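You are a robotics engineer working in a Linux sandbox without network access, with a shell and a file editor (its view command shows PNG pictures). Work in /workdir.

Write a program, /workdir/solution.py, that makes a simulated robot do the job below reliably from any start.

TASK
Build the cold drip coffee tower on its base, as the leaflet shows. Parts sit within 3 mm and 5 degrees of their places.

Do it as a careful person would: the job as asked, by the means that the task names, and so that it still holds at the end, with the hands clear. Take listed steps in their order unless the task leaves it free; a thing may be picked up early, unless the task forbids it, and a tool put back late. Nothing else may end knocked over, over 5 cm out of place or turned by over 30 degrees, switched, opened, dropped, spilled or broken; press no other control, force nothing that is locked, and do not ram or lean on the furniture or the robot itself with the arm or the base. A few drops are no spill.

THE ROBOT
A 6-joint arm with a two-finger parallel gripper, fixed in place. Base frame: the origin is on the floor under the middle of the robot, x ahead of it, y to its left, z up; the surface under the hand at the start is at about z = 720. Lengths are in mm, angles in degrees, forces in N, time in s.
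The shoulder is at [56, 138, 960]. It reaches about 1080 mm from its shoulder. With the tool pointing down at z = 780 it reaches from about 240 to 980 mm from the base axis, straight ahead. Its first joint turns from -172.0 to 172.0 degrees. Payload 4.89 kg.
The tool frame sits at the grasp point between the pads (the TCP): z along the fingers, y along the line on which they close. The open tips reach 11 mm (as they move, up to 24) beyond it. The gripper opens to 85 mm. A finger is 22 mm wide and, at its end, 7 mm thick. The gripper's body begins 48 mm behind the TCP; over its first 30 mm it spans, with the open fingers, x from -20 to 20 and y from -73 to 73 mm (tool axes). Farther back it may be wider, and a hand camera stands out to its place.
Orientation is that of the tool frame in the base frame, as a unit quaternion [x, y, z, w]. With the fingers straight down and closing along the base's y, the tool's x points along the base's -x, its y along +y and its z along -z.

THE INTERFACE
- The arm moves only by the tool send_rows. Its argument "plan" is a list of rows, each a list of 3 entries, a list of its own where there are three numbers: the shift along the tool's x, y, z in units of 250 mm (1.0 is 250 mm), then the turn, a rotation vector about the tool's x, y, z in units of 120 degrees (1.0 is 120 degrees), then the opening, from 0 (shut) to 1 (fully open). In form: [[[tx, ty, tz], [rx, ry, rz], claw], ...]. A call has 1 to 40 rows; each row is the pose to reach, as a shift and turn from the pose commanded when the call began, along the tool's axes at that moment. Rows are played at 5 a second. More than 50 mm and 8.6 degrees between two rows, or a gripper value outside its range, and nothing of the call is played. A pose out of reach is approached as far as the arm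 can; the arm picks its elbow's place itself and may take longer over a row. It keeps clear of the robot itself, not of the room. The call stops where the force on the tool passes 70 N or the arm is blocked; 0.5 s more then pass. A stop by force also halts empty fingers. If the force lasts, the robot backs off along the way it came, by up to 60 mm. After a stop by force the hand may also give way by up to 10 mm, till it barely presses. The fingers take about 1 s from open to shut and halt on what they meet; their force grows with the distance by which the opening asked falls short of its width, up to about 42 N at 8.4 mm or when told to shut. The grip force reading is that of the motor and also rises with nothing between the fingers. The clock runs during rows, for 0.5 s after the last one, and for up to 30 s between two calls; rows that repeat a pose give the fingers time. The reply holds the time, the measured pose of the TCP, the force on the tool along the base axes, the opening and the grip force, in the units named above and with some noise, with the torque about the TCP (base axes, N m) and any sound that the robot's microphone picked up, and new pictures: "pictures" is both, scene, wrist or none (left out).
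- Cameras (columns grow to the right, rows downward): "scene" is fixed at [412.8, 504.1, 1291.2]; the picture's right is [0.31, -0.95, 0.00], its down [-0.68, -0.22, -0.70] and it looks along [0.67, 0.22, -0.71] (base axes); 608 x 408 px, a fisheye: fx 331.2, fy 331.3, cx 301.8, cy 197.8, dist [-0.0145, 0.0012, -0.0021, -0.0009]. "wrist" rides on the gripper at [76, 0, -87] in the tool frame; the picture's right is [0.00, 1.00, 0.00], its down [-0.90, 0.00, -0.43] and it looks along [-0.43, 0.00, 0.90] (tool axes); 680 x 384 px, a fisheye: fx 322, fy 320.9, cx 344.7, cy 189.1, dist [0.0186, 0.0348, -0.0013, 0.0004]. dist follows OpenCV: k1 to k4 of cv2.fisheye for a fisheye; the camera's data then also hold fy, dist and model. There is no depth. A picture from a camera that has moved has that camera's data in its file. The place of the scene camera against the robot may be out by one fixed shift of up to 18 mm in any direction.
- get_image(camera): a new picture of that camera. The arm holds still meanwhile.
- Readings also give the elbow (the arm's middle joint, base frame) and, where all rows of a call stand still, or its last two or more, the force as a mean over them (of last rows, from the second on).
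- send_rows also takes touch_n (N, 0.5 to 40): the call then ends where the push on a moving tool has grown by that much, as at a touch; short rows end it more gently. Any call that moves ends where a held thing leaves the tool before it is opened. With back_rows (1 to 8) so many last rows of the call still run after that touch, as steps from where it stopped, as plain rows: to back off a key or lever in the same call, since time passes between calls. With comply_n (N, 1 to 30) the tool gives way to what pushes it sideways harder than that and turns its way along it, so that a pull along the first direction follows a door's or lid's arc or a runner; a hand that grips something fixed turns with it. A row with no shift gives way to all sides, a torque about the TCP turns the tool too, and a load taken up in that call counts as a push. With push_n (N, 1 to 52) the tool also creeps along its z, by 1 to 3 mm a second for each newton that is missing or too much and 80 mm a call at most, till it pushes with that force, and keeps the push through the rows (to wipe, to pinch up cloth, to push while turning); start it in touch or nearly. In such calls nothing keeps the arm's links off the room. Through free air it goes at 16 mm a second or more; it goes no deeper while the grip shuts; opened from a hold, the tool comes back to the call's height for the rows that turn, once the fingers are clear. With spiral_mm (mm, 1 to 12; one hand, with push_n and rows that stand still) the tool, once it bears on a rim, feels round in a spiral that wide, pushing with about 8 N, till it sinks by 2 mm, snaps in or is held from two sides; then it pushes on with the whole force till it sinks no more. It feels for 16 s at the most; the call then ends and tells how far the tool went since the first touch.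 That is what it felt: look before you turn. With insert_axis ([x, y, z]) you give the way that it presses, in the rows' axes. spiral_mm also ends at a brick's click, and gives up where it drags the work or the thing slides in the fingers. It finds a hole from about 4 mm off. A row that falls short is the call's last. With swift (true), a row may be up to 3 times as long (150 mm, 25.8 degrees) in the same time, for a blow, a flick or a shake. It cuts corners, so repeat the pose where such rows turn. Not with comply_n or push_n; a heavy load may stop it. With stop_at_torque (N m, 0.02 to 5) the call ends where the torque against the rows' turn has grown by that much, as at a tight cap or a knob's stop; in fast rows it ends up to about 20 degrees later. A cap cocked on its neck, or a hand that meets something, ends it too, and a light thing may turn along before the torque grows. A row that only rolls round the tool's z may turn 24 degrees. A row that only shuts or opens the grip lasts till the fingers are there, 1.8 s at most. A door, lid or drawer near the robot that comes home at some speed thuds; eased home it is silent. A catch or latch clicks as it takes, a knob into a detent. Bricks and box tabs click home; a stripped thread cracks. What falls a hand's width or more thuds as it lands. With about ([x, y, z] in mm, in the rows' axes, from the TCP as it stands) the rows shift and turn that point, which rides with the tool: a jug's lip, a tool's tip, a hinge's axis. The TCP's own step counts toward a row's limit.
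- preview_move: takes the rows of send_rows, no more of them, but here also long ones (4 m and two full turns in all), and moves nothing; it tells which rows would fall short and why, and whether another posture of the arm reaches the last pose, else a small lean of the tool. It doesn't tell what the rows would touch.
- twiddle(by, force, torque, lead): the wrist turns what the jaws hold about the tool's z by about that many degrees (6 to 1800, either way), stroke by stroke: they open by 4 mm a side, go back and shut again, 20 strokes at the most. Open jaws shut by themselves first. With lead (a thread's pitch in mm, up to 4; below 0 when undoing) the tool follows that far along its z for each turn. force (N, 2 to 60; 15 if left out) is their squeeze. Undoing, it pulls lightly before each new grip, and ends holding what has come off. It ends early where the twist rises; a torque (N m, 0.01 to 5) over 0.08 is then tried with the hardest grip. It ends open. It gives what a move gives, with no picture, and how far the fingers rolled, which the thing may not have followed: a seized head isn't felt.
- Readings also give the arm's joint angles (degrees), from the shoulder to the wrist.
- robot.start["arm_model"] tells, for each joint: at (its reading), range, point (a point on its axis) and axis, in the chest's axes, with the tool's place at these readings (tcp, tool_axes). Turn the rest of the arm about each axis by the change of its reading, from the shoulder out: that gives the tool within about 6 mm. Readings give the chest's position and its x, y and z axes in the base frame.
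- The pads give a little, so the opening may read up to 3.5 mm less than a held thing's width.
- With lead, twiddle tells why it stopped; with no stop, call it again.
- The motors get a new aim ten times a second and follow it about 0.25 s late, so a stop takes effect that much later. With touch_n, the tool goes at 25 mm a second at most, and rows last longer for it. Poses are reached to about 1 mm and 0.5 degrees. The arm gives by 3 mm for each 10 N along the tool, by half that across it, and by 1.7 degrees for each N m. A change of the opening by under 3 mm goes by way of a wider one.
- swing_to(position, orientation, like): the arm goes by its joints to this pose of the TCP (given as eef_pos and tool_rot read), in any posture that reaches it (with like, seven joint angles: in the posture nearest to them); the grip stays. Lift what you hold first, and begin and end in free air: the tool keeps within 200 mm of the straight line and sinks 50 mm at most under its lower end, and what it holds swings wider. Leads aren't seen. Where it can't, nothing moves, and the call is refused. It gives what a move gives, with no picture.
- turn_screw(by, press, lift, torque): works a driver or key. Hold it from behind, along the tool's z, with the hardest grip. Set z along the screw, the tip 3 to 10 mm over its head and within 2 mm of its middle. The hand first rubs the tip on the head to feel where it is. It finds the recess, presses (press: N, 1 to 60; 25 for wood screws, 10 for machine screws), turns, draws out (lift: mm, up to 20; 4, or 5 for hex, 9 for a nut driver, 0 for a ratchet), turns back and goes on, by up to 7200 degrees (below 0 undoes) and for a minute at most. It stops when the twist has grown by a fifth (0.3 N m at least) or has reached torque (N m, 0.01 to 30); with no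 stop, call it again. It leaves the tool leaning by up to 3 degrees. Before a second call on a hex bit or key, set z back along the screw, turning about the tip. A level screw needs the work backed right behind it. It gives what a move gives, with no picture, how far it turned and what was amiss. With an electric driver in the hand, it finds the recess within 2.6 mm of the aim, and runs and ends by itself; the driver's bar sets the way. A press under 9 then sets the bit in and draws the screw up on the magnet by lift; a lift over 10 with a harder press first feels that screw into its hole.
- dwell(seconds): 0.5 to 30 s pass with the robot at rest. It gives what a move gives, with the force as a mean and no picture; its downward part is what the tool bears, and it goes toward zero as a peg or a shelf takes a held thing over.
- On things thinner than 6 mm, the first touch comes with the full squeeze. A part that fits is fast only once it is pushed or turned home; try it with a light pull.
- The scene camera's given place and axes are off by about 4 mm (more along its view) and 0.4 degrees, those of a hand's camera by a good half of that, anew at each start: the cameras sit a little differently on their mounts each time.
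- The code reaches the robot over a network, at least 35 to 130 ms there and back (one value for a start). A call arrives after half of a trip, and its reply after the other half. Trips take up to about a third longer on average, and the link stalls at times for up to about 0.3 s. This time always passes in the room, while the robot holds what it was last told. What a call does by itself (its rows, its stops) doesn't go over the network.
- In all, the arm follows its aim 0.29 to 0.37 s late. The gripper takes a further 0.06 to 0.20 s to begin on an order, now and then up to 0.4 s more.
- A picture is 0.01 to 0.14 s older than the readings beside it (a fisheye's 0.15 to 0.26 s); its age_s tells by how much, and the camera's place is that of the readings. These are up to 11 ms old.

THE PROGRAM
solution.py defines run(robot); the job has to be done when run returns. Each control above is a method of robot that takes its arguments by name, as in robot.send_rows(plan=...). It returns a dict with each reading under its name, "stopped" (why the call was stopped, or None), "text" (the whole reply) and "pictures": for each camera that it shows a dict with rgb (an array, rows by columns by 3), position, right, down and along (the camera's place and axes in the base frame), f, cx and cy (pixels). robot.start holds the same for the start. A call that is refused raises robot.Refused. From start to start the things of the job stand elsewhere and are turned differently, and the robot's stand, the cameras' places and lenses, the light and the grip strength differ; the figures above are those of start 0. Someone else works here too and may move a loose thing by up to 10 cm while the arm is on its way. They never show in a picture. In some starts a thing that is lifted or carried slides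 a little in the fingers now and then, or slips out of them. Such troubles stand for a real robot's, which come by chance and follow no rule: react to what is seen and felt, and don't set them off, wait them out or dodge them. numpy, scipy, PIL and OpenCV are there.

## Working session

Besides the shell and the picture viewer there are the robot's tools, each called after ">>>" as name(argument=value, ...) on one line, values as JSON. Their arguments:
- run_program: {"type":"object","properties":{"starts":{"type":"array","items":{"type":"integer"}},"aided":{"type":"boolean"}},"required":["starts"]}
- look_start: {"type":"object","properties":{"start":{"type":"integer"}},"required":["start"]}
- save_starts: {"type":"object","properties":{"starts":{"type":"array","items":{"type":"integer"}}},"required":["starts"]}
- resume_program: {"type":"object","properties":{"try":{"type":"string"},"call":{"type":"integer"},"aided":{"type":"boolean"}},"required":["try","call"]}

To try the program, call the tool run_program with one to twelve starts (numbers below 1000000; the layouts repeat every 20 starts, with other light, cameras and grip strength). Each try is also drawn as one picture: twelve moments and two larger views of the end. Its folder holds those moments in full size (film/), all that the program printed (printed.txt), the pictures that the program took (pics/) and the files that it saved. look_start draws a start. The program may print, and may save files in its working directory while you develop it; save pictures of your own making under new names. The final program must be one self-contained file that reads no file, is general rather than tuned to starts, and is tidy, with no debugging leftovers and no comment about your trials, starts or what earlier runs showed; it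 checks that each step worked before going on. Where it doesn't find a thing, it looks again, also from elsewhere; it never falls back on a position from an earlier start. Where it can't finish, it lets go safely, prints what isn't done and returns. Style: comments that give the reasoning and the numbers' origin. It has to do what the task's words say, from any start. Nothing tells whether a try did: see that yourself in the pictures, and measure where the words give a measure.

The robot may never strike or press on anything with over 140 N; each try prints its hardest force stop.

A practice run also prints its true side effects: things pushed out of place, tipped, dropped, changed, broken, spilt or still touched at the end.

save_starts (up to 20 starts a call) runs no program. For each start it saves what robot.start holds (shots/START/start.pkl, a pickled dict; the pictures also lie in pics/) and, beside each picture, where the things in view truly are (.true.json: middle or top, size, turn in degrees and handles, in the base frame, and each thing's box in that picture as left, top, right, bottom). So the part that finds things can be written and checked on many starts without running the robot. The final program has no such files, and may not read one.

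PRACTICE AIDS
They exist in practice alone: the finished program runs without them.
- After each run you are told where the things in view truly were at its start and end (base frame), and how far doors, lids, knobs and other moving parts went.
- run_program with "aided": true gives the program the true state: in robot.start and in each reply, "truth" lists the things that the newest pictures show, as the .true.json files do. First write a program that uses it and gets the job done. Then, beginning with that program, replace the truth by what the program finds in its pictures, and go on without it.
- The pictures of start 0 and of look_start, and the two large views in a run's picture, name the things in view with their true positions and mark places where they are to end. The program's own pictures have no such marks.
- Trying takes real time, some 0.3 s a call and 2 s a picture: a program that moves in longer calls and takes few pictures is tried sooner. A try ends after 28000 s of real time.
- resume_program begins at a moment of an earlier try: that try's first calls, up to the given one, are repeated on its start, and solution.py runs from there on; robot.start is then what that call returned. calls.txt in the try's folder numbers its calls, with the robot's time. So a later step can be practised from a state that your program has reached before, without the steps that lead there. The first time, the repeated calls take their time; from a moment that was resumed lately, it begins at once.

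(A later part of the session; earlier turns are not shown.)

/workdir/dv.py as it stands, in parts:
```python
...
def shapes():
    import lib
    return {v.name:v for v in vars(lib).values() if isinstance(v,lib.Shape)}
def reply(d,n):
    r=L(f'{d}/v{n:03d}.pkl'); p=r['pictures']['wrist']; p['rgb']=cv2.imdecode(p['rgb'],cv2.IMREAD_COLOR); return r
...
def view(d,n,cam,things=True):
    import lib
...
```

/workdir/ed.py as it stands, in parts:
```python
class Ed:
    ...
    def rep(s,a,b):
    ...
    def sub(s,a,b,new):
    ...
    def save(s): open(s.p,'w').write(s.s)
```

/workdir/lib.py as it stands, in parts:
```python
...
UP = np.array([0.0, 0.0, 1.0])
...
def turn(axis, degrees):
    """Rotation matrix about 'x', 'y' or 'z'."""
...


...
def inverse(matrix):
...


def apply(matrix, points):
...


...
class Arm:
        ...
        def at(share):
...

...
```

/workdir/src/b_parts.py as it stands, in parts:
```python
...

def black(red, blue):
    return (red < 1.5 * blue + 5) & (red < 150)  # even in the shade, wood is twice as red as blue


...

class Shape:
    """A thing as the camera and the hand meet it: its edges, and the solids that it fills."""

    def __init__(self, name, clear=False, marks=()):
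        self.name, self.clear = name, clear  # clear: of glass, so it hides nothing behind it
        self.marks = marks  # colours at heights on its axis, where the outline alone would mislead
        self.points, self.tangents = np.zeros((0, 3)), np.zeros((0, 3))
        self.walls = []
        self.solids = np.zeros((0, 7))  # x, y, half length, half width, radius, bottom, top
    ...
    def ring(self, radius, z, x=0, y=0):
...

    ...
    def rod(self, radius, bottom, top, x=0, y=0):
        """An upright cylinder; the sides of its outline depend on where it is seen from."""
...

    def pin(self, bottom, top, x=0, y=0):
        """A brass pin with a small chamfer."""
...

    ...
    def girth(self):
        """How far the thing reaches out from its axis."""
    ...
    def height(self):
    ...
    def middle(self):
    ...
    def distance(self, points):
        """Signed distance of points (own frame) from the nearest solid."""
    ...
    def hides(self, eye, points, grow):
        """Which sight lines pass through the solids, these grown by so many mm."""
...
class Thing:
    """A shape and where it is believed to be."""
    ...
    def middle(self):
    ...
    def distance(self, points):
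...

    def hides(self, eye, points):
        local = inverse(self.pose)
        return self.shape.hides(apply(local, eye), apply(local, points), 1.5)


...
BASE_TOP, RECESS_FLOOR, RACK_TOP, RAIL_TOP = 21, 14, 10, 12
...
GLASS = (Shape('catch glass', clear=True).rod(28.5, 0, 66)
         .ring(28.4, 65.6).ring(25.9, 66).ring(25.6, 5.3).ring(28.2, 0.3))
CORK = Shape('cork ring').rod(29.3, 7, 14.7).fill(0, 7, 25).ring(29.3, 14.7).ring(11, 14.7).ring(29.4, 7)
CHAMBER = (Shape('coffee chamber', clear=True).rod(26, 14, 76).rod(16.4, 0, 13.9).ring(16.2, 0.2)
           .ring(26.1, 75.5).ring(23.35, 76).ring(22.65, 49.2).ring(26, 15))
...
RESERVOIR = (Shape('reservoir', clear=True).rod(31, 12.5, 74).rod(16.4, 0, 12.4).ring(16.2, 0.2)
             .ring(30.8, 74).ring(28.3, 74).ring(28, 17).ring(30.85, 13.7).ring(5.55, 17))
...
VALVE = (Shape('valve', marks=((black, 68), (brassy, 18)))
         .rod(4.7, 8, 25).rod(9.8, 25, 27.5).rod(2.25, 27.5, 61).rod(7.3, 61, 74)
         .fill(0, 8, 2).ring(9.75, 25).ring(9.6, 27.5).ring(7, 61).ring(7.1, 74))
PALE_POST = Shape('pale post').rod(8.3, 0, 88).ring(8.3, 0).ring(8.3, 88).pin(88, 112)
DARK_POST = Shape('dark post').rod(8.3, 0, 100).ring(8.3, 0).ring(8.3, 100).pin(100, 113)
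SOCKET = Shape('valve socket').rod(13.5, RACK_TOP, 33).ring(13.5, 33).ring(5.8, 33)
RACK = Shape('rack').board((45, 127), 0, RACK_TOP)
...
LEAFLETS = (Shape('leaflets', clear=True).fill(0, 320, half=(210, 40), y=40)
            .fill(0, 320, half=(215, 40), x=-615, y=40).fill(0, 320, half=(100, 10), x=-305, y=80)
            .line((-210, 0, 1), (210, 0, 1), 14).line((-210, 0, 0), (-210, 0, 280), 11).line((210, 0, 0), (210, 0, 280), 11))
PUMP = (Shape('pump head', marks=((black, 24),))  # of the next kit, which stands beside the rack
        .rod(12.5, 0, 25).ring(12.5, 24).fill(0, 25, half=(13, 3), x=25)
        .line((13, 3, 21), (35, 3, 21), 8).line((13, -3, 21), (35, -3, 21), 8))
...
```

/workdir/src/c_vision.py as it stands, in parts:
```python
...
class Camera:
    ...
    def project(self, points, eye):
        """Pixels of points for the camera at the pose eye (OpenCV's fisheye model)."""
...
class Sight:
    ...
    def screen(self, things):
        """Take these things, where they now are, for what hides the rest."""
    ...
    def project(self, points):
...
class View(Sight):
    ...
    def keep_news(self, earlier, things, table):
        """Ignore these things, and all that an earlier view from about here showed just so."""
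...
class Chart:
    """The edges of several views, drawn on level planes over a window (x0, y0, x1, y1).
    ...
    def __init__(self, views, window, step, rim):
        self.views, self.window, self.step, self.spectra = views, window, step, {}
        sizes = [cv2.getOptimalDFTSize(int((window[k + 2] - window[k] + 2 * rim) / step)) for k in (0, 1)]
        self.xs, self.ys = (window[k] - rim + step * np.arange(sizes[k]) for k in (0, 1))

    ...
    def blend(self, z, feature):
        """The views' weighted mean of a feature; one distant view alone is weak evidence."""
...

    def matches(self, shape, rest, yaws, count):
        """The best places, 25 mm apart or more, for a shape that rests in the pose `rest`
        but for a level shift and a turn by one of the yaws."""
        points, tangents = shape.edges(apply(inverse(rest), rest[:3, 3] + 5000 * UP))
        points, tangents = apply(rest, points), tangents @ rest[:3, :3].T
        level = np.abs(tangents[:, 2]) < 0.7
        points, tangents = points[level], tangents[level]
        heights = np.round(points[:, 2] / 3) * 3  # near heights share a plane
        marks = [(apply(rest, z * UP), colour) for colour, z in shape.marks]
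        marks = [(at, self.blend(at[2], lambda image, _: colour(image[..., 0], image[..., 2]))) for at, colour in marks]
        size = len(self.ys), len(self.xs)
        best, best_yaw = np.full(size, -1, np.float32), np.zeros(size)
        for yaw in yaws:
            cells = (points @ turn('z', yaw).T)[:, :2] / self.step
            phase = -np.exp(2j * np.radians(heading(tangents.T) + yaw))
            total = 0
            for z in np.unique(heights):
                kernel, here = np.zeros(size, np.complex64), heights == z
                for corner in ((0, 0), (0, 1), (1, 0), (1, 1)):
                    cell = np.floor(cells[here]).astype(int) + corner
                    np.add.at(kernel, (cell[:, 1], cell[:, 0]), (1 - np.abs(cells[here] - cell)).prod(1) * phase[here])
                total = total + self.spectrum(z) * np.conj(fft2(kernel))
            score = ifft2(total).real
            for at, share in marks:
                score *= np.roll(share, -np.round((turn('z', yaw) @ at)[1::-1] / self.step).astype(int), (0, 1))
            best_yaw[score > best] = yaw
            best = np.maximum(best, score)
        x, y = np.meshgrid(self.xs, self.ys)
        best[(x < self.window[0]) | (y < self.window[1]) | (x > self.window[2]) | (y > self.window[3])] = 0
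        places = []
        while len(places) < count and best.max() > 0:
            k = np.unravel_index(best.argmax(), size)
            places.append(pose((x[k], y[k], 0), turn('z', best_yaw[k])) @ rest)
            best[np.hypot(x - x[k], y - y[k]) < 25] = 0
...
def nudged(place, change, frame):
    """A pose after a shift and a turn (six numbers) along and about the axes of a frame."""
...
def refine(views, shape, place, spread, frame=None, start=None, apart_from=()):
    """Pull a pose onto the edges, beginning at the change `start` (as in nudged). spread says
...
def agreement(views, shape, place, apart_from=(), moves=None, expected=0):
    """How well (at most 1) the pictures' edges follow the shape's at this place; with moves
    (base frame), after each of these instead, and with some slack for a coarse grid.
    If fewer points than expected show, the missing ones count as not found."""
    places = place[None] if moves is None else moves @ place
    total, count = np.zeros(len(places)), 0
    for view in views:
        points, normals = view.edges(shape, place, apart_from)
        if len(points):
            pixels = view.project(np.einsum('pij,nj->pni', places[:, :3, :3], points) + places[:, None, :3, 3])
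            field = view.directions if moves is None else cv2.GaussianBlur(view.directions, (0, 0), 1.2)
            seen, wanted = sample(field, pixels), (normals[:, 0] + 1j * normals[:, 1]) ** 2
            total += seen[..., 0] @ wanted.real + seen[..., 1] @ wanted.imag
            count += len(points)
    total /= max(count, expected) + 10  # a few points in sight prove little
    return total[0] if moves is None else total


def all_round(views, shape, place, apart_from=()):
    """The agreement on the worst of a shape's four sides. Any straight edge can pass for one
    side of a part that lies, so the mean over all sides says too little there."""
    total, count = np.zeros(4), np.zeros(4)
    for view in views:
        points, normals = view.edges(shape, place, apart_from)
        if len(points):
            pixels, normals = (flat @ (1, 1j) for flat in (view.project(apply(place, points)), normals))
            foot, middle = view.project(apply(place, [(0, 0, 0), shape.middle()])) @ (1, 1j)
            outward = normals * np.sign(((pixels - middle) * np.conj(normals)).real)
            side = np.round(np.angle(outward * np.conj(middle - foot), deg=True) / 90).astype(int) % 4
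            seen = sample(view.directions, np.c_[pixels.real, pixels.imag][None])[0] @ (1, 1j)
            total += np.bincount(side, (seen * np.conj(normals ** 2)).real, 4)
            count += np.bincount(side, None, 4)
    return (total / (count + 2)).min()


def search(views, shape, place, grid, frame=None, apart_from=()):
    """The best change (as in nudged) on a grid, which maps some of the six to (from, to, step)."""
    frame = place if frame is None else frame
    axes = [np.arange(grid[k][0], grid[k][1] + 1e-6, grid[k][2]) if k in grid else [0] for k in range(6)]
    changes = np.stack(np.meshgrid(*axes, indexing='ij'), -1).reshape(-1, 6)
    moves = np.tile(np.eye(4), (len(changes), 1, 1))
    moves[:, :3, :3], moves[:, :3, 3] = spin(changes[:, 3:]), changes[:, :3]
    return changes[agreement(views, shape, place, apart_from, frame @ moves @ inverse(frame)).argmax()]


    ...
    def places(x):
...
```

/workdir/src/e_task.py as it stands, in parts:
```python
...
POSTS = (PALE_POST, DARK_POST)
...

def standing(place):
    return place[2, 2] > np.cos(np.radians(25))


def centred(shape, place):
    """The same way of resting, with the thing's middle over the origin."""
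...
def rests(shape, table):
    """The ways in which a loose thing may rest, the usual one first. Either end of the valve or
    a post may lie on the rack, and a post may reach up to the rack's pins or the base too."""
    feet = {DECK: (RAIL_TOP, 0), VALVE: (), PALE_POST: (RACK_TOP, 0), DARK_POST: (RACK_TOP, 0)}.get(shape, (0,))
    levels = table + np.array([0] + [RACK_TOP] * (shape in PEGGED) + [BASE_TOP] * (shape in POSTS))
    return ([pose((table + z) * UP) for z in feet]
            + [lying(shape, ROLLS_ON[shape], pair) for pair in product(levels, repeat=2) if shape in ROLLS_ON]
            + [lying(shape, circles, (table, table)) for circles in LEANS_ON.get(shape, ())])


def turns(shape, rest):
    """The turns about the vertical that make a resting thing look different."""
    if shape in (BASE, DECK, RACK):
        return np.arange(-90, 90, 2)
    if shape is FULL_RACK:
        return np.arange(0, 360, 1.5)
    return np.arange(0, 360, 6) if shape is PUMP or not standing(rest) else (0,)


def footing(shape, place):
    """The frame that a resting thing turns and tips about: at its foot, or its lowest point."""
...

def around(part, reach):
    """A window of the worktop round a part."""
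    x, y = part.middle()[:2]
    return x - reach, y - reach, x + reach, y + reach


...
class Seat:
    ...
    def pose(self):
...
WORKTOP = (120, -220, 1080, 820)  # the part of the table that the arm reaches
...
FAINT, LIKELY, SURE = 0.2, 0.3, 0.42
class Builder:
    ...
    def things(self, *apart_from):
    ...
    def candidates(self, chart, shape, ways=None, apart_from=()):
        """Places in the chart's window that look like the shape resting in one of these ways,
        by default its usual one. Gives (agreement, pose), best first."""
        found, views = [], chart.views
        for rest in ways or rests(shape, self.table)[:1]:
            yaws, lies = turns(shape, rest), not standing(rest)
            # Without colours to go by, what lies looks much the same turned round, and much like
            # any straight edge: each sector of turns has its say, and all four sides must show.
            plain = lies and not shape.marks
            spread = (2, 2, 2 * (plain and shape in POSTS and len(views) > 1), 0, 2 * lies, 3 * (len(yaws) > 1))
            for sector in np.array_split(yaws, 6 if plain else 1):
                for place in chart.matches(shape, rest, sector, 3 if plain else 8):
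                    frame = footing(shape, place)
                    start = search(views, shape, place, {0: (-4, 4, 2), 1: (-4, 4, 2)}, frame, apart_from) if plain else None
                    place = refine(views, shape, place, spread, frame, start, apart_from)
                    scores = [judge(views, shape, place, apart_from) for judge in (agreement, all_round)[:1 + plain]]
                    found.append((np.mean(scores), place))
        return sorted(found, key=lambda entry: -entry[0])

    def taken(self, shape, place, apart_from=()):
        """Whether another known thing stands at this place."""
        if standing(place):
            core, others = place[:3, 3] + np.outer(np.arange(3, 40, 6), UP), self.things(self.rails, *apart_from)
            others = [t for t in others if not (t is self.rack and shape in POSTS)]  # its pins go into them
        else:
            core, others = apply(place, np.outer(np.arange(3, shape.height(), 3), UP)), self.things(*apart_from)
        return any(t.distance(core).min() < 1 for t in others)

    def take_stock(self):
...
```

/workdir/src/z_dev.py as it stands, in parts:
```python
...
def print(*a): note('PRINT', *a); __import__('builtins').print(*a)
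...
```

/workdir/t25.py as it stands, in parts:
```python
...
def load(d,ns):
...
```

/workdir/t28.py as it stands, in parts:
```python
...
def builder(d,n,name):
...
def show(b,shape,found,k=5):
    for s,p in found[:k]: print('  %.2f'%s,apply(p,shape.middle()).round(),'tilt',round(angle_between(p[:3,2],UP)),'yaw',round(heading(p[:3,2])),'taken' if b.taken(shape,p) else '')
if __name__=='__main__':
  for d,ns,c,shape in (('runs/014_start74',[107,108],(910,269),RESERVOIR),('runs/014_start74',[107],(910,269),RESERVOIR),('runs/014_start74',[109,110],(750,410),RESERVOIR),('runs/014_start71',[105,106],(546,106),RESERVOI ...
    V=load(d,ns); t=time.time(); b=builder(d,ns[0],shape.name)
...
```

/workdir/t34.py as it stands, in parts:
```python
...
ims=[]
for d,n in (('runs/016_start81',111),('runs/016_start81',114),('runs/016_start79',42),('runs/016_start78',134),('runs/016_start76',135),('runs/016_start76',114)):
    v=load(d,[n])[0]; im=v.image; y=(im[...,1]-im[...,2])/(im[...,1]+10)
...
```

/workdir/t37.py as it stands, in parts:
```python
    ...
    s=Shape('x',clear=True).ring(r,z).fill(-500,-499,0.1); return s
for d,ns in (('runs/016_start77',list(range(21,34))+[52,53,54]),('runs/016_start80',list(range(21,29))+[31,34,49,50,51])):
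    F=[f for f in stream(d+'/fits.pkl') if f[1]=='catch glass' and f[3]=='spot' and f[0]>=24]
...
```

```bash
cd /workdir && cp -r src src_v4 && cat ed.py && cat > p1.py <<'E'
from ed import Ed
e=Ed('src/c_vision.py')
s=open('src/c_vision.py').read()
a=s.index('def all_round('); b=s.index('def search(')
open('src/c_vision.py','w').write(s[:a]+s[b:])

e=Ed('src/b_parts.py')
e.rep("CORK = Shape(","GLASS_FLOOR = Shape('floor of the catch glass').ring(25.6, 5.3)\nCORK = Shape(")
e.save()

e=Ed('src/e_task.py')
e.rep('''def standing(place):
    return place[2, 2] > np.cos(np.radians(25))
''','''def standing(place, lean=25):
    return place[2, 2] > np.cos(np.radians(lean))
''')
e.rep('''    """The ways in which a loose thing may rest, the usual one first. Either end of the valve or
    a post may lie on the rack, and a post may reach up to the rack's pins or the base too."""''',
'''    """The ways in which a loose thing may rest, the usual one first. Either end of the valve or
    a post may lie on the rack. A post may reach up to the rack's pins or the base too, or stand
    aslant, wedged on a pin or leaning on its neighbours."""''')
e.rep('''    return ([pose((table + z) * UP) for z in feet]
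''','''    aslant = [pose((table + RACK_TOP + 4) * UP, turn('y', lean)) for lean in (14, 28, 43, 60) if shape in POSTS]
    return ([pose((table + z) * UP) for z in feet] + [centred(shape, place) for place in aslant]
''')
e.rep("if shape is PUMP or not standing(rest) else (0,)","if shape is PUMP or not standing(rest, 10) else (0,)")
e.rep('''def around(part, reach):''','''def fit_fallen(views, shape, place, apart_from):
    """Pull a fallen part onto the edges from a rough place. Only a post can rest in ways
    between those tried, and it takes two views to tell its height."""
    grid, loose = {0: (-4, 4, 2), 1: (-4, 4, 2)}, shape in POSTS and len(views) > 1
    if loose:
        grid |= {2: (-8, 8, 4), 3: (-9, 9, 3), 4: (-9, 9, 3)}
    head = place @ pose((shape.height() - 15) * UP) if loose else pose(place[:3, 3])  # its best seen end
    place = nudged(place, search(views, shape, place, grid, head, apart_from), head)
    place = refine(views, shape, place, (2, 2, 2 * loose, 2 * loose, 2, 3), footing(shape, place), None, apart_from)
    if shape is GLASS:  # its outline is the same from both ends, but its floor is thick
        ends = place, place @ pose(shape.height() * UP, turn('x', 180))
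        return max(ends, key=lambda end: agreement(views, GLASS_FLOOR, end, apart_from))
    return place


def around(part, reach):''')
a=e.s.index('        found, views = [], chart.views\n'); b=e.s.index('    def taken(')
e.s=e.s[:a]+'''        found, views = [], chart.views
        for rest in ways or rests(shape, self.table)[:1]:
            yaws = turns(shape, rest)
            if standing(rest, 10) or shape is VALVE:
                spread = (2, 2, 0, 0, 2 * (shape is VALVE), 3 * (len(yaws) > 1))
                for place in chart.matches(shape, rest, yaws, 8):
                    place = refine(views, shape, place, spread, footing(shape, place), None, apart_from)
                    found.append((agreement(views, shape, place, apart_from), place))
                continue
            # What has fallen over looks much the same turned round, so each sector of turns has its
            # say. Any straight edge passes for one of its sides: edges seen at first don't count.
            for sector in np.array_split(yaws, 6):
                for place in chart.matches(shape, rest, sector, 3):
                    place = fit_fallen(views, shape, place, apart_from)
                    score = agreement(views, shape, place, apart_from)
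                    if score > FAINT:
                        found.append((score - max(agreement(self.first_views, shape, place), 0), place))
        return sorted(found, key=lambda entry: -entry[0])

'''+e.s[b:]
e.rep('''        """Whether another known thing stands at this place."""
        if standing(place):
            core, others = place[:3, 3] + np.outer(np.arange(3, 40, 6), UP), self.things(self.rails, *apart_from)
            others = [t for t in others if not (t is self.rack and shape in POSTS)]  # its pins go into them
        else:
            core, others = apply(place, np.outer(np.arange(3, shape.height(), 3), UP)), self.things(*apart_from)
        return any(t.distance(core).min() < 1 for t in others)
''','''        """Whether another known thing stands at this place. A part that fell over may have
        pushed a light one aside, so a fifth of it may reach into that one's old place."""
        if standing(place, 10):
            core, others = place[:3, 3] + np.outer(np.arange(3, 40, 6), UP), self.things(self.rails, *apart_from)
            others = [t for t in others if not (t is self.rack and shape in POSTS)]  # its pins go into them
            return any(t.distance(core).min() < 1 for t in others)
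        core = apply(place, np.outer(np.arange(3, shape.height(), 3), UP))
        return any((t.distance(core) < 1).mean() > 0.2 * (shape is not VALVE) for t in self.things(*apart_from))
''')
e.save()
E
python3 p1.py && ./build.sh && cat > t39.py <<'E'
from t28 import *
CASES=[('016_start76',[114,115],(541,474,786),DARK_POST,200),('016_start76',[125,126],(541,474,786),DARK_POST,40),('016_start81',[111,112],(523,482,729),DARK_POST,200),('016_start81',[113,114],(523,482,729),DARK_POST,40),
 ('016_start79',[39,40],(488,445,739),PALE_POST,200),('016_start79',[41,42],(488,445,739),PALE_POST,40),('016_start78',[133,134],(740,254,729),DARK_POST,200),('016_start78',list(range(135,142)),(740,254,729),DARK_POST,0),
 ('016_start80',[21,22],(581,481,748),GLASS,200),('016_start80',[23,24],(581,481,748),GLASS,40),('016_start77',[21,22],(685,-47,749),GLASS,200),('016_start77',[25],(685,-47,749),GLASS,40),('016_start77',[26],(685,-47,749),GLASS,40),
 ('014_start74',[107,108],(910,269,750),RESERVOIR,200),('016_start78',[82,83],(437,191,746),CHAMBER,200)]
def setup(d,ns):
    V=load(d,ns); b=builder(d,ns[0],''); b.first_views=[view(d,k,V[0].camera,False) for k in range(1,8)]
    S=shapes(); th=[Thing(S[a],p) for a,p in reply(d,12)['things']]
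    for o in b.first_views: o.screen(th)
    return V,b
if __name__=='__main__':
  for k in map(int,sys.argv[1:]):
    d,ns,c,shape,reach=CASES[k]; d='runs/'+d; V,b=setup(d,ns); t=time.time()
    if reach: chart=Chart(V,(c[0]-reach,c[1]-reach,c[0]+reach,c[1]+reach),1.5 if reach>50 else 1,90)
    else:
        chart=Chart(V,WORKTOP,2.5,90)
        for v,o in zip(V,b.first_views): v.keep_news(o,[t for t in b.things() if t.shape not in (RACK,LEAFLETS)],b.table)
    found=b.candidates(chart,shape,rests(shape,b.table))
    print(k,d,ns,c,round(time.time()-t),'s'); show(b,shape,found,4)
    far=[(s,p) for s,p in found if np.linalg.norm(apply(p,shape.middle())-c)>25 and not b.taken(shape,p)]; print('  far',end=''); show(b,shape,far,1); print(flush=True)
E
(OMP_NUM_THREADS=1 python3 t39.py 0 1 2 3 4 5 > o0.txt 2>&1 & OMP_NUM_THREADS=1 python3 t39.py 6 8 9 10 11 12 13 14 7 > o1.txt 2>&1; wait); cat o0.txt o1.txt | grep -v '^$'
```

```text
class Ed:
    def __init__(s,p): s.p=p; s.s=open(p).read()
    def rep(s,a,b):
        assert s.s.count(a)>=1,a
        s.s=s.s.replace(a,b); return s
    def sub(s,a,b,new):
        i=s.s.index(a); j=s.s.index(b,i); s.s=s.s[:i]+new+s.s[j:]; return s
    def save(s): open(s.p,'w').write(s.s)
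Still running in the background as job /tmp/bash_jobs.1000/8ceb66da9a53 (pid 7111).
```

```bash
cd /workdir && cat o0.txt o1.txt | grep -v '^$'
```

```text
0 runs/016_start76 [114, 115] (541, 474, 786) 266 s
  0.58 [541. 474. 787.] tilt 20 yaw 133 
  0.51 [485. 382. 776.] tilt 0 yaw 0 taken
  0.44 [538. 480. 785.] tilt 12 yaw 145 
  0.43 [538. 480. 785.] tilt 13 yaw 140 
  far  0.38 [735. 446. 753.] tilt 51 yaw 154 
1 runs/016_start76 [125, 126] (541, 474, 786) 192 s
  0.58 [541. 475. 786.] tilt 20 yaw 133 
  0.57 [541. 475. 786.] tilt 20 yaw 133 
  0.57 [541. 475. 786.] tilt 20 yaw 133 
  0.57 [541. 475. 786.] tilt 20 yaw 133 
  far  0.26 [589. 491. 787.] tilt 34 yaw 168 
6 runs/016_start78 [133, 134] (740, 254, 729) 210 s
  0.54 [895. 369. 750.] tilt 96 yaw 27 taken
  0.53 [895. 369. 751.] tilt 97 yaw 27 taken
  0.53 [883. 362. 751.] tilt 111 yaw 23 taken
  0.53 [905. 372. 737.] tilt 98 yaw 27 taken
  far  0.50 [572. 453. 792.] tilt 41 yaw -90 
8 runs/016_start80 [21, 22] (581, 481, 748) 14 s
  0.55 [581. 482. 749.] tilt 89 yaw -129 
  0.43 [639. 533. 746.] tilt 94 yaw 132 
  0.42 [417. 335. 753.] tilt 0 yaw 0 taken
  0.33 [586. 488. 750.] tilt 92 yaw -131 
  far  0.43 [639. 533. 746.] tilt 94 yaw 132 
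9 runs/016_start80 [23, 24] (581, 481, 748) 11 s
  0.50 [581. 482. 748.] tilt 91 yaw -129 
  0.46 [581. 481. 748.] tilt 90 yaw -131 
  0.25 [603. 461. 749.] tilt 89 yaw -136 
  0.25 [558. 495. 749.] tilt 90 yaw 132 
  far  0.25 [603. 461. 749.] tilt 89 yaw -136 
10 runs/016_start77 [21, 22] (685, -47, 749) 14 s
  0.57 [685. -47. 749.] tilt 91 yaw -114 
  0.57 [684. -48. 748.] tilt 91 yaw -114 
  0.44 [683. -48. 748.] tilt 91 yaw -121 
  0.39 [554. 138. 753.] tilt 0 yaw 0 taken
  far  0.27 [ 828. -230.  753.] tilt 0 yaw 0 
11 runs/016_start77 [25] (685, -47, 749) 6 s
  0.75 [685. -47. 748.] tilt 90 yaw -115 taken
  0.72 [685. -47. 749.] tilt 90 yaw -115 taken
  0.35 [705. -57. 748.] tilt 90 yaw -116 taken
  0.34 [725. -75. 748.] tilt 91 yaw -132 
  far  0.34 [725. -75. 748.] tilt 91 yaw -132 
12 runs/016_start77 [26] (685, -47, 749) 4 s
  0.59 [686. -48. 748.] tilt 90 yaw -114 taken
  0.59 [685. -48. 748.] tilt 91 yaw -115 taken
  0.45 [684. -46. 748.] tilt 91 yaw -120 taken
  0.39 [687. -50. 748.] tilt 91 yaw 57 taken
  far  0.24 [641. -17. 749.] tilt 91 yaw 144 
13 runs/014_start74 [107, 108] (910, 269, 750) 32 s
  0.52 [910. 269. 751.] tilt 90 yaw 84 
  0.33 [912. 281. 752.] tilt 88 yaw -97 
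  0.31 [1043.  374.  752.] tilt 89 yaw 127 
  0.30 [1067.  392.  751.] tilt 89 yaw 134 
  far  0.31 [1043.  374.  752.] tilt 89 yaw 127 
14 runs/016_start78 [82, 83] (437, 191, 746) 28 s
  0.47 [437. 191. 746.] tilt 91 yaw 77 
  0.46 [620. 229. 747.] tilt 88 yaw -92 taken
  0.38 [632. 379. 758.] tilt 0 yaw 0 
  0.31 [626. 185. 755.] tilt 54 yaw 45 
  far  0.38 [632. 379. 758.] tilt 0 yaw 0 
```

```bash
cd /workdir && kill -- -$(cat /tmp/bash_jobs.1000/8ceb66da9a53/pid); sleep 1; tail -n 14 o0.txt | grep -v '^$'; OMP_NUM_THREADS=1 python3 -m cProfile -s cumtime t39.py 3 | head -48 | cut -c1-140
```

```text
0 runs/016_start76 [114, 115] (541, 474, 786) 266 s
  0.58 [541. 474. 787.] tilt 20 yaw 133 
  0.51 [485. 382. 776.] tilt 0 yaw 0 taken
  0.44 [538. 480. 785.] tilt 12 yaw 145 
  0.43 [538. 480. 785.] tilt 13 yaw 140 
  far  0.38 [735. 446. 753.] tilt 51 yaw 154 
1 runs/016_start76 [125, 126] (541, 474, 786) 192 s
  0.58 [541. 475. 786.] tilt 20 yaw 133 
  0.57 [541. 475. 786.] tilt 20 yaw 133 
  0.57 [541. 475. 786.] tilt 20 yaw 133 
  0.57 [541. 475. 786.] tilt 20 yaw 133 
  far  0.26 [589. 491. 787.] tilt 34 yaw 168 
3 runs/016_start81 [113, 114] (523, 482, 729) 207 s
  0.51 [510. 473. 737.] tilt 91 yaw -141 
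  0.51 [507. 477. 739.] tilt 82 yaw -139 
  0.50 [517. 484. 722.] tilt 85 yaw 41 
  0.50 [518. 484. 719.] tilt 84 yaw 41 
  far  0.40 [505. 461. 733.] tilt 86 yaw -135 

         9229840 function calls (9214318 primitive calls) in 210.919 seconds

   Ordered by: cumulative time

   ncalls  tottime  percall  cumtime  percall filename:lineno(function)
    406/1    0.017    0.000  210.922  210.922 {built-in method builtins.exec}
        1    0.003    0.003  210.922  210.922 t39.py:1(<module>)
        1    0.011    0.011  207.410  207.410 lib.py:1088(candidates)
      234    0.022    0.000  161.634    0.691 lib.py:841(fit_fallen)
      619    7.942    0.013  146.335    0.236 lib.py:536(agreement)
      234    1.120    0.005  129.579    0.554 lib.py:554(search)
     1770    0.011    0.000   57.557    0.033 einsumfunc.py:1057(einsum)
     1770   57.547    0.033   57.547    0.033 {built-in method numpy._core._multiarray_umath.c_einsum}
    48429    0.144    0.000   54.268    0.001 lib.py:334(project)
    48433   44.548    0.001   53.903    0.001 lib.py:287(project)
     3413    0.258    0.000   50.021    0.015 lib.py:346(edges)
     3413    1.839    0.001   42.316    0.012 lib.py:337(sees)
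    61390    0.480    0.000   38.595    0.001 lib.py:207(hides)
    64883   11.239    0.000   36.664    0.001 lib.py:181(hides)
      250    0.046    0.000   34.007    0.136 lib.py:517(refine)
      750    0.089    0.000   25.853    0.034 lib.py:488(sightings)
       80    6.904    0.086   24.793    0.310 lib.py:432(matches)
   196437    7.538    0.000   17.500    0.000 lib.py:169(beside)
     7184    0.089    0.000   13.778    0.002 _backend.py:18(__ua_function__)
     7184    0.172    0.000   13.611    0.002 _basic_backend.py:52(_execute_nD)
     7184    0.135    0.000   13.410    0.002 basic.py:126(c2cn)
     7184   12.326    0.002   12.327    0.002 {built-in method scipy.fft._pocketfft.pypocketfft.c2c}
     6402    0.020    0.000   12.299    0.002 _basic_backend.py:126(fft2)
     6402    0.033    0.000   12.279    0.002 _basic_backend.py:113(fftn)
   803277   11.088    0.000   11.088    0.000 {method 'reduce' of 'numpy.ufunc' objects}
    48433    7.544    0.000    9.337    0.000 _polynomial_impl.py:711(polyval)
      750    0.310    0.000    7.952    0.011 lib.py:506(settle)
    17424    0.046    0.000    7.288    0.000 lib.py:532(<lambda>)
       60    0.011    0.000    6.334    0.106 __init__.py:1(<module>)
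     3493    1.100    0.000    6.025    0.002 lib.py:135(edges)
     6827    0.072    0.000    5.647    0.001 lib.py:381(sample)
   200104    2.474    0.000    5.459    0.000 _linalg.py:2623(norm)
   214576    0.326    0.000    4.750    0.000 {method 'max' of 'numpy.ndarray' objects}
     6899    4.531    0.001    4.531    0.001 {remap}
    17424    0.410    0.000    4.491    0.000 lib.py:500(misfit)
   214576    0.160    0.000    4.424    0.000 _methods.py:41(_amax)
```

```bash
cd /workdir && cat > p2.py <<'E'
from ed import Ed
e=Ed('src/c_vision.py')
e.rep("pixels = view.project(np.einsum('pij,nj->pni', places[:, :3, :3], points) + places[:, None, :3, 3])",
      "pixels = view.project(points @ places[:, :3, :3].transpose(0, 2, 1) + places[:, None, :3, 3])")
e.save()
e=Ed('src/b_parts.py')
e.rep('''    def hides(self, eye, points):
        local = inverse(self.pose)
''','''    def hides(self, eye, points):
        local = inverse(self.pose)
''')
e.save()
e=Ed('src/e_task.py')
e.sub('def fit_fallen(','    if shape is GLASS:','''def fit_fallen(views, shape, place, apart_from):
    """Pull a part that has fallen over onto the edges, from a rough place. Only a post can rest
    in ways between those tried, and it takes two views to tell how high it lies."""
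    grid, loose = {0: (-4, 4, 2), 1: (-4, 4, 2)}, shape in POSTS and len(views) > 1
    frame = pose(place[:3, 3])
    if loose and standing(place, 65):  # a steep post is found by its head, so it is tipped about that
        grid, frame = grid | {3: (-9, 9, 3), 4: (-9, 9, 3)}, place @ pose(100 * UP)
    place = nudged(place, search(views, shape, place, grid, frame, apart_from), frame)
    spread = (2, 2, 1.5 * loose, 2 * standing(place, 65), 1.5, 3)
    place = refine(views, shape, place, spread, footing(shape, place), None, apart_from)
''')
e.rep('''                        found.append((score - max(agreement(self.first_views, shape, place), 0), place))
''','''                        score -= max(agreement(self.first_views, shape, place), 0)
                        found.append((score - 0.15 * self.floats(shape, place, apart_from), place))
''')
e.rep('''    def taken(self''','''    def floats(self, shape, place, apart_from):
        """Whether a half of a fallen post rests on nothing known; a steep one needs only its foot."""
        if shape not in POSTS:
            return False
        halves = np.split(apply(place, np.outer(np.linspace(0, 100, 26), UP)), 2)[:2 - standing(place, 40)]
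        gaps = [min(half[:, 2].min() - self.table, *(t.distance(half).min() for t in self.things(*apart_from)))
                for half in halves]
        return max(gaps) > shape.girth() + 2.5

    def taken(self''')
e.save()
E
python3 p2.py && ./build.sh && (OMP_NUM_THREADS=1 timeout 560 python3 t39.py 3 2 0 > o0.txt 2>&1 & OMP_NUM_THREADS=1 timeout 560 python3 t39.py 5 4 6 > o1.txt 2>&1; wait); cat o0.txt o1.txt | grep -v '^$'
```

```text
3 runs/016_start81 [113, 114] (523, 482, 729) 83 s
  0.49 [519. 483. 732.] tilt 84 yaw 36 
  0.45 [520. 485. 728.] tilt 91 yaw 40 
  0.42 [498. 468. 727.] tilt 93 yaw -138 
  0.39 [522. 460. 733.] tilt 94 yaw 36 
  far  0.42 [498. 468. 727.] tilt 93 yaw -138 
2 runs/016_start81 [111, 112] (523, 482, 729) 103 s
  0.52 [523. 481. 729.] tilt 87 yaw 38 
  0.47 [521. 483. 728.] tilt 90 yaw 41 
  0.46 [722. 499. 772.] tilt 39 yaw -131 taken
  0.43 [599. 463. 736.] tilt 99 yaw -43 taken
  far  0.35 [448. 370. 739.] tilt 99 yaw -137 
0 runs/016_start76 [114, 115] (541, 474, 786) 108 s
  0.58 [541. 474. 787.] tilt 20 yaw 133 
  0.53 [730. 299. 748.] tilt 91 yaw 39 taken
  0.51 [485. 382. 776.] tilt 0 yaw 0 taken
  0.46 [538. 481. 785.] tilt 11 yaw 142 
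  far  0.33 [746. 443. 739.] tilt 80 yaw -49 
5 runs/016_start79 [41, 42] (488, 445, 739) 84 s
  0.57 [487. 445. 738.] tilt 90 yaw 121 
  0.53 [488. 444. 743.] tilt 97 yaw 122 
  0.48 [489. 443. 737.] tilt 102 yaw 121 taken
  0.47 [450. 426. 730.] tilt 98 yaw 54 taken
  far  0.43 [500. 424. 746.] tilt 83 yaw -58 
4 runs/016_start79 [39, 40] (488, 445, 739) 96 s
  0.51 [489. 441. 746.] tilt 92 yaw 122 
  0.49 [489. 446. 739.] tilt 90 yaw 120 
  0.45 [489. 447. 735.] tilt 85 yaw 119 
  0.43 [487. 445. 741.] tilt 95 yaw 122 
  far  0.37 [506. 542. 786.] tilt 0 yaw 0 
6 runs/016_start78 [133, 134] (740, 254, 729) 93 s
  0.52 [729. 375. 733.] tilt 98 yaw 133 taken
  0.49 [899. 369. 745.] tilt 97 yaw 25 taken
  0.48 [892. 365. 738.] tilt 103 yaw 26 taken
  0.47 [906. 372. 730.] tilt 88 yaw 30 taken
  far  0.44 [573. 452. 790.] tilt 38 yaw -90 
```

```bash
cd /workdir && cat > p3.py <<'E'
from ed import Ed
e=Ed('src/b_parts.py')
e.sub('def black(red, blue):','class Shape:','''def black(image):
    red, _, blue = cv2.split(image)
    return (red < 1.5 * blue + 5) & (red < 150)  # even in the shade, wood is twice as red as blue


def brassy(image):
    red, _, blue = cv2.split(image)
    return red > 1.5 * blue + 10


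def golden(image):
    """A brass pin is at least 0.1 yellower than the wood round it, even in the glare."""
    _, green, blue = cv2.split(image)
    yellow = (green - blue) / (green + 10)
    return np.clip((yellow - cv2.GaussianBlur(yellow, (0, 0), 6)) / 0.1, 0.3, 1)  # 0.3: it may be hidden


''')
e.rep('''PALE_POST = Shape('pale post').rod(8.3, 0, 88).ring(8.3, 0).ring(8.3, 88).pin(88, 112)
DARK_POST = Shape('dark post').rod(8.3, 0, 100).ring(8.3, 0).ring(8.3, 100).pin(100, 113)''',
'''PALE_POST = Shape('pale post', marks=((golden, 105),)).rod(8.3, 0, 88).ring(8.3, 0).ring(8.3, 88).pin(88, 112)
DARK_POST = Shape('dark post', marks=((golden, 107),)).rod(8.3, 0, 100).ring(8.3, 0).ring(8.3, 100).pin(100, 113)''')
e.save()
e=Ed('src/c_vision.py')
e.rep("self.views, self.window, self.step, self.spectra = views, window, step, {}","self.views, self.window, self.step, self.spectra, self.shares = views, window, step, {}, {}")
e.rep('''    def matches(self''','''    def share(self, colour, z):
        """How much of a colour the views show on the plane nearest to this height."""
        z = 2 * round(z / 2)
        if (colour, z) not in self.shares:
            self.shares[colour, z] = self.blend(z, lambda image, _: colour(image))
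        return self.shares[colour, z]

    def marked(self, shape, place):
        """How well (at most 1) the colours agree with the marks of a shape at this place."""
        marks = [(colour, *apply(place, z * UP)) for colour, z in shape.marks]
        return np.prod([self.share(colour, z)[np.abs(self.ys - y).argmin(), np.abs(self.xs - x).argmin()]
                        for colour, x, y, z in marks])

    def matches(self''')
e.rep('''        marks = [(at, self.blend(at[2], lambda image, _: colour(image[..., 0], image[..., 2]))) for at, colour in marks]
''','')
e.rep('''            for at, share in marks:
                score *= np.roll(share, -np.round((turn('z', yaw) @ at)[1::-1] / self.step).astype(int), (0, 1))
''','''            for at, colour in marks:
                cell = np.round((turn('z', yaw) @ at)[1::-1] / self.step).astype(int)
                score *= np.roll(self.share(colour, at[2]), -cell, (0, 1))
''')
e.save()
e=Ed('src/e_task.py')
e.sub('def fit_fallen(','    if shape is GLASS:','''def fit_fallen(views, shape, place, apart_from):
    """Pull a part that has fallen over onto the edges, from a rough place."""
    grid, frame, steep = {0: (-4, 4, 2), 1: (-4, 4, 2)}, pose(place[:3, 3]), standing(place, 65)
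    if shape in POSTS:  # its pin is placed best, and it may rest in ways between those tried
        sway = (-9, 9, 3) if steep else (-3, 3, 1.5)
        grid, frame = {0: (-2, 2, 1), 1: (-2, 2, 1), 3: sway, 4: sway}, place @ pose(105 * UP)
    place = nudged(place, search(views, shape, place, grid, frame, apart_from), frame)
    rises = shape in POSTS and len(views) > 1  # it takes two views to tell a height
    place = refine(views, shape, place, (2, 2, rises, 2 * steep, 2, 3), footing(shape, place), None, apart_from)
''')
e.rep('''                        found.append((score - 0.15 * self.floats(shape, place, apart_from), place))
''','''                        if shape in POSTS:  # a pin in plain sight is marked 0.7
                            score += 0.3 * (chart.marked(shape, place) - 0.7) - 0.15 * self.floats(place, apart_from)
                        found.append((score, place))
''')
e.sub('    def floats(','    def taken(','''    def floats(self, place, apart_from):
        """Whether a half of a fallen post rests on nothing known; a steep one needs only its foot."""
        halves = np.split(apply(place, np.outer(np.linspace(0, 100, 26), UP)), 2)[:2 - standing(place, 40)]
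        gaps = [min(half[:, 2].min() - self.table, *(t.distance(half).min() for t in self.things(*apart_from)))
                for half in halves]
        return max(gaps) > DARK_POST.girth() + 2.5

''')
e.save()
E
python3 p3.py && ./build.sh && (OMP_NUM_THREADS=1 timeout 560 python3 t39.py 3 2 0 > o0.txt 2>&1 & OMP_NUM_THREADS=1 timeout 560 python3 t39.py 5 4 6 > o1.txt 2>&1; wait); cat o0.txt o1.txt | grep -v '^$'
```

```text
3 runs/016_start81 [113, 114] (523, 482, 729) 83 s
  0.52 [519. 483. 730.] tilt 83 yaw 38 
  0.50 [519. 482. 734.] tilt 87 yaw 38 
  0.46 [523. 482. 725.] tilt 89 yaw 39 
  0.31 [509. 475. 730.] tilt 94 yaw -141 
  far  0.25 [529. 489. 755.] tilt 51 yaw 34 
2 runs/016_start81 [111, 112] (523, 482, 729) 125 s
  0.49 [522. 483. 725.] tilt 88 yaw 42 
  0.49 [522. 482. 730.] tilt 84 yaw 40 
  0.45 [721. 499. 773.] tilt 39 yaw -131 taken
  0.45 [721. 499. 773.] tilt 39 yaw -131 taken
  far  0.35 [322. 337. 786.] tilt 5 yaw -175 
0 runs/016_start76 [114, 115] (541, 474, 786) 119 s
  0.61 [541. 474. 788.] tilt 20 yaw 133 
  0.59 [541. 474. 788.] tilt 20 yaw 133 
  0.48 [541. 476. 785.] tilt 18 yaw 135 
  0.45 [537. 483. 787.] tilt 9 yaw 157 
  far  0.31 [677. 288. 787.] tilt 31 yaw 105 
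5 runs/016_start79 [41, 42] (488, 445, 739) 79 s
  0.65 [488. 445. 738.] tilt 90 yaw 123 
  0.60 [487. 445. 740.] tilt 87 yaw 123 
  0.59 [488. 446. 736.] tilt 93 yaw 122 
  0.58 [488. 444. 742.] tilt 95 yaw 122 
  far  0.30 [465. 456. 787.] tilt 34 yaw -70 
4 runs/016_start79 [39, 40] (488, 445, 739) 118 s
  0.52 [487. 446. 737.] tilt 89 yaw 122 
  0.49 [489. 442. 744.] tilt 91 yaw 123 
  0.48 [488. 445. 738.] tilt 92 yaw 122 
  0.42 [490. 441. 743.] tilt 86 yaw 123 
  far  0.37 [506. 542. 786.] tilt 0 yaw 0 
6 runs/016_start78 [133, 134] (740, 254, 729) 110 s
  0.37 [805. 307. 729.] tilt 93 yaw 144 taken
  0.36 [727. 373. 736.] tilt 77 yaw -53 taken
  0.31 [628. 179. 788.] tilt 8 yaw 12 taken
  0.30 [646. 178. 788.] tilt 13 yaw 163 taken
  far  0.29 [572. 456. 789.] tilt 41 yaw -90 
```

```bash
cd /workdir && cat runs/01[2346]*/log.txt | grep ' spot ' | python3 -c "
import sys,re,numpy as np,collections
D=collections.defaultdict(list)
for l in sys.stdin:
    m=re.search(r'spot (.*?) (\d\.\d\d) .*?tilt ([\d.]+).*ERR \[(.*?)\]',l)
    if m: D[m[1],float(m[3])>25,np.linalg.norm([float(x) for x in m[4].split()])<8].append(float(m[2]))
for k in sorted(D): print(k,len(D[k]),sorted(D[k])[:5] if k[2] else sorted(D[k])[-5:])
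"; cat fake2.py | head -50
```

```text
('catch glass', False, np.False_) 5 [0.13, 0.18, 0.22, 0.26, 0.32]
('catch glass', False, np.True_) 31 [0.57, 0.61, 0.64, 0.65, 0.65]
('catch glass', True, np.False_) 8 [0.22, 0.24, 0.33, 0.37, 0.48]
('catch glass', True, np.True_) 36 [0.33, 0.36, 0.36, 0.36, 0.37]
('coffee chamber', False, np.True_) 37 [0.61, 0.62, 0.63, 0.63, 0.64]
('coffee chamber', True, np.False_) 1 [0.39]
('coffee chamber', True, np.True_) 5 [0.41, 0.51, 0.55, 0.59, 0.6]
('cork ring', False, np.True_) 32 [0.72, 0.73, 0.74, 0.74, 0.75]
('dark post', False, np.False_) 5 [0.16, 0.23, 0.26, 0.29, 0.31]
('dark post', False, np.True_) 2 [0.69, 0.74]
('dark post', True, np.False_) 48 [0.61, 0.61, 0.62, 0.62, 0.62]
('dark post', True, np.True_) 3 [0.27, 0.28, 0.29]
('deck', False, np.True_) 75 [0.53, 0.56, 0.78, 0.78, 0.78]
('drip spreader', False, np.True_) 43 [0.66, 0.67, 0.67, 0.68, 0.69]
('drip spreader', True, np.True_) 2 [0.59, 0.6]
('pale post', False, np.True_) 3 [0.68, 0.7, 0.7]
('pale post', True, np.True_) 3 [0.4, 0.5, 0.54]
('reservoir', False, np.True_) 24 [0.61, 0.64, 0.64, 0.64, 0.65]
('reservoir', True, np.False_) 30 [0.51, 0.53, 0.58, 0.66, 0.69]
# offline: plan the recovery of randomly lying parts in saved states
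from lib import *
from dv import *
import lib,os
class R:
    def __init__(s,st): s.start=st; s.p=reading_pose(st); s.n=0; s.w=85
    def preview_move(s,plan): assert len(plan)<=40; return dict(text='every row is in reach')
    def send_rows(s,plan,**k):
        prev=np.eye(4); assert len(plan)<=40
        for t,r,c in plan:
            m=pose(np.array(t)*250,spin(np.array(r)*120)); dd=inverse(prev)@m; prev=m
            assert np.linalg.norm(dd[:3,3])<50 and np.linalg.norm(rotvec(dd))<8.6,(dd,)
        s.p=s.p@m; s.n+=len(plan)+2.5; s.w=c*85 if c>0 else s.gw
        return dict(stopped=None,eef_pos=s.p[:3,3],tool_rot=Rotation.from_matrix(s.p[:3,:3]).as_quat(),width=s.w)
S=shapes(); ORDER=[GLASS,CORK]+4*[PALE_POST]+[DECK,CHAMBER,SPREADER]+4*[DARK_POST]+[DECK,RESERVOIR,VALVE,LID]
def make(d,k):
    st=L(f'shots/{int(d.split("start")[1])%20}/start.pkl'); r=R(st); b=Builder(r); s=L(f'{d}/state{k:02d}.pkl')
    for n in ('fixtures','loose','built'): setattr(b,n,[Thing(S[a],p) for a,p in s[n]])
    b.base,b.socket,b.rack,b.rails=b.built[0],*b.fixtures[:3]; b.table=s['table']
    b.look=lambda:None; b.spot=lambda *a,**k:True; b.measure=lambda *a,**k:True; b.check_hold=lambda:None
    def ins(goal,seat,tries): b.go(shifted(goal,(seat.entry+5)*UP)); b.go(goal); return True
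    b.insert=ins; ap=b.approach; b.out=[]
    def c(part,seat):
        o=ap(part,seat); r.gw=o.width-1.5; yaw=heading(o.tool[:3,1])-90
        b.out.append(f'p{round(rotvec(down(yaw).T@o.tool[:3,:3])[1])} gap{o.room:.0f}'); return o
    b.approach=c
    return b
if __name__=='__main__':
  rng=np.random.default_rng(int(sys.argv[1])); dirs=sorted(glob.glob('runs/01[34]_*')); steps=eval(sys.argv[3])
  for i in range(int(sys.argv[2])):
    d=dirs[rng.integers(len(dirs))]; k=int(rng.choice(steps))
    if not os.path.exists(f'{d}/state{k:02d}.pkl'): continue
    b=make(d,k); part=b.next_part(ORDER[k]); home=part.pose[:3,3]*(1,1,0)
    ways=[w for w in rests(part.shape,b.table) if not standing(w)]
    for _ in range(500):
        p=pose(home+np.r_[rng.normal(0,55,2),0],turn('z',rng.uniform(0,360)))@ways[rng.integers(len(ways))]
        H=np.vstack([apply(p,part.shape.hull()*(1,1,0)+z*UP) for z in np.arange(14,part.shape.height()-12,6)]) if part.shape in POSTS else apply(p,part.shape.hull())
        gap=min(t.distance(H).min() for t in b.things(part))
        low=apply(p,part.shape.hull())[:,2].min()-b.table
        if gap>-0.5 and (low<1 and abs(p[2,2]-ways[0][2,2])<1e-3 or gap<1.5 or part.shape not in POSTS): break
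    part.pose=p; t0=time.time(); res='ok'
    try: b.stand_up(part)
    except Stuck as e: res='FAIL '+str(e)
    print(d[-7:],k,part.shape.name,'low %.0f tilt %.0f gap %.0f'%(low,angle_between(p[:3,2],UP),gap),b.out,res,'t%.0f'%(time.time()-t0),flush=True)
```

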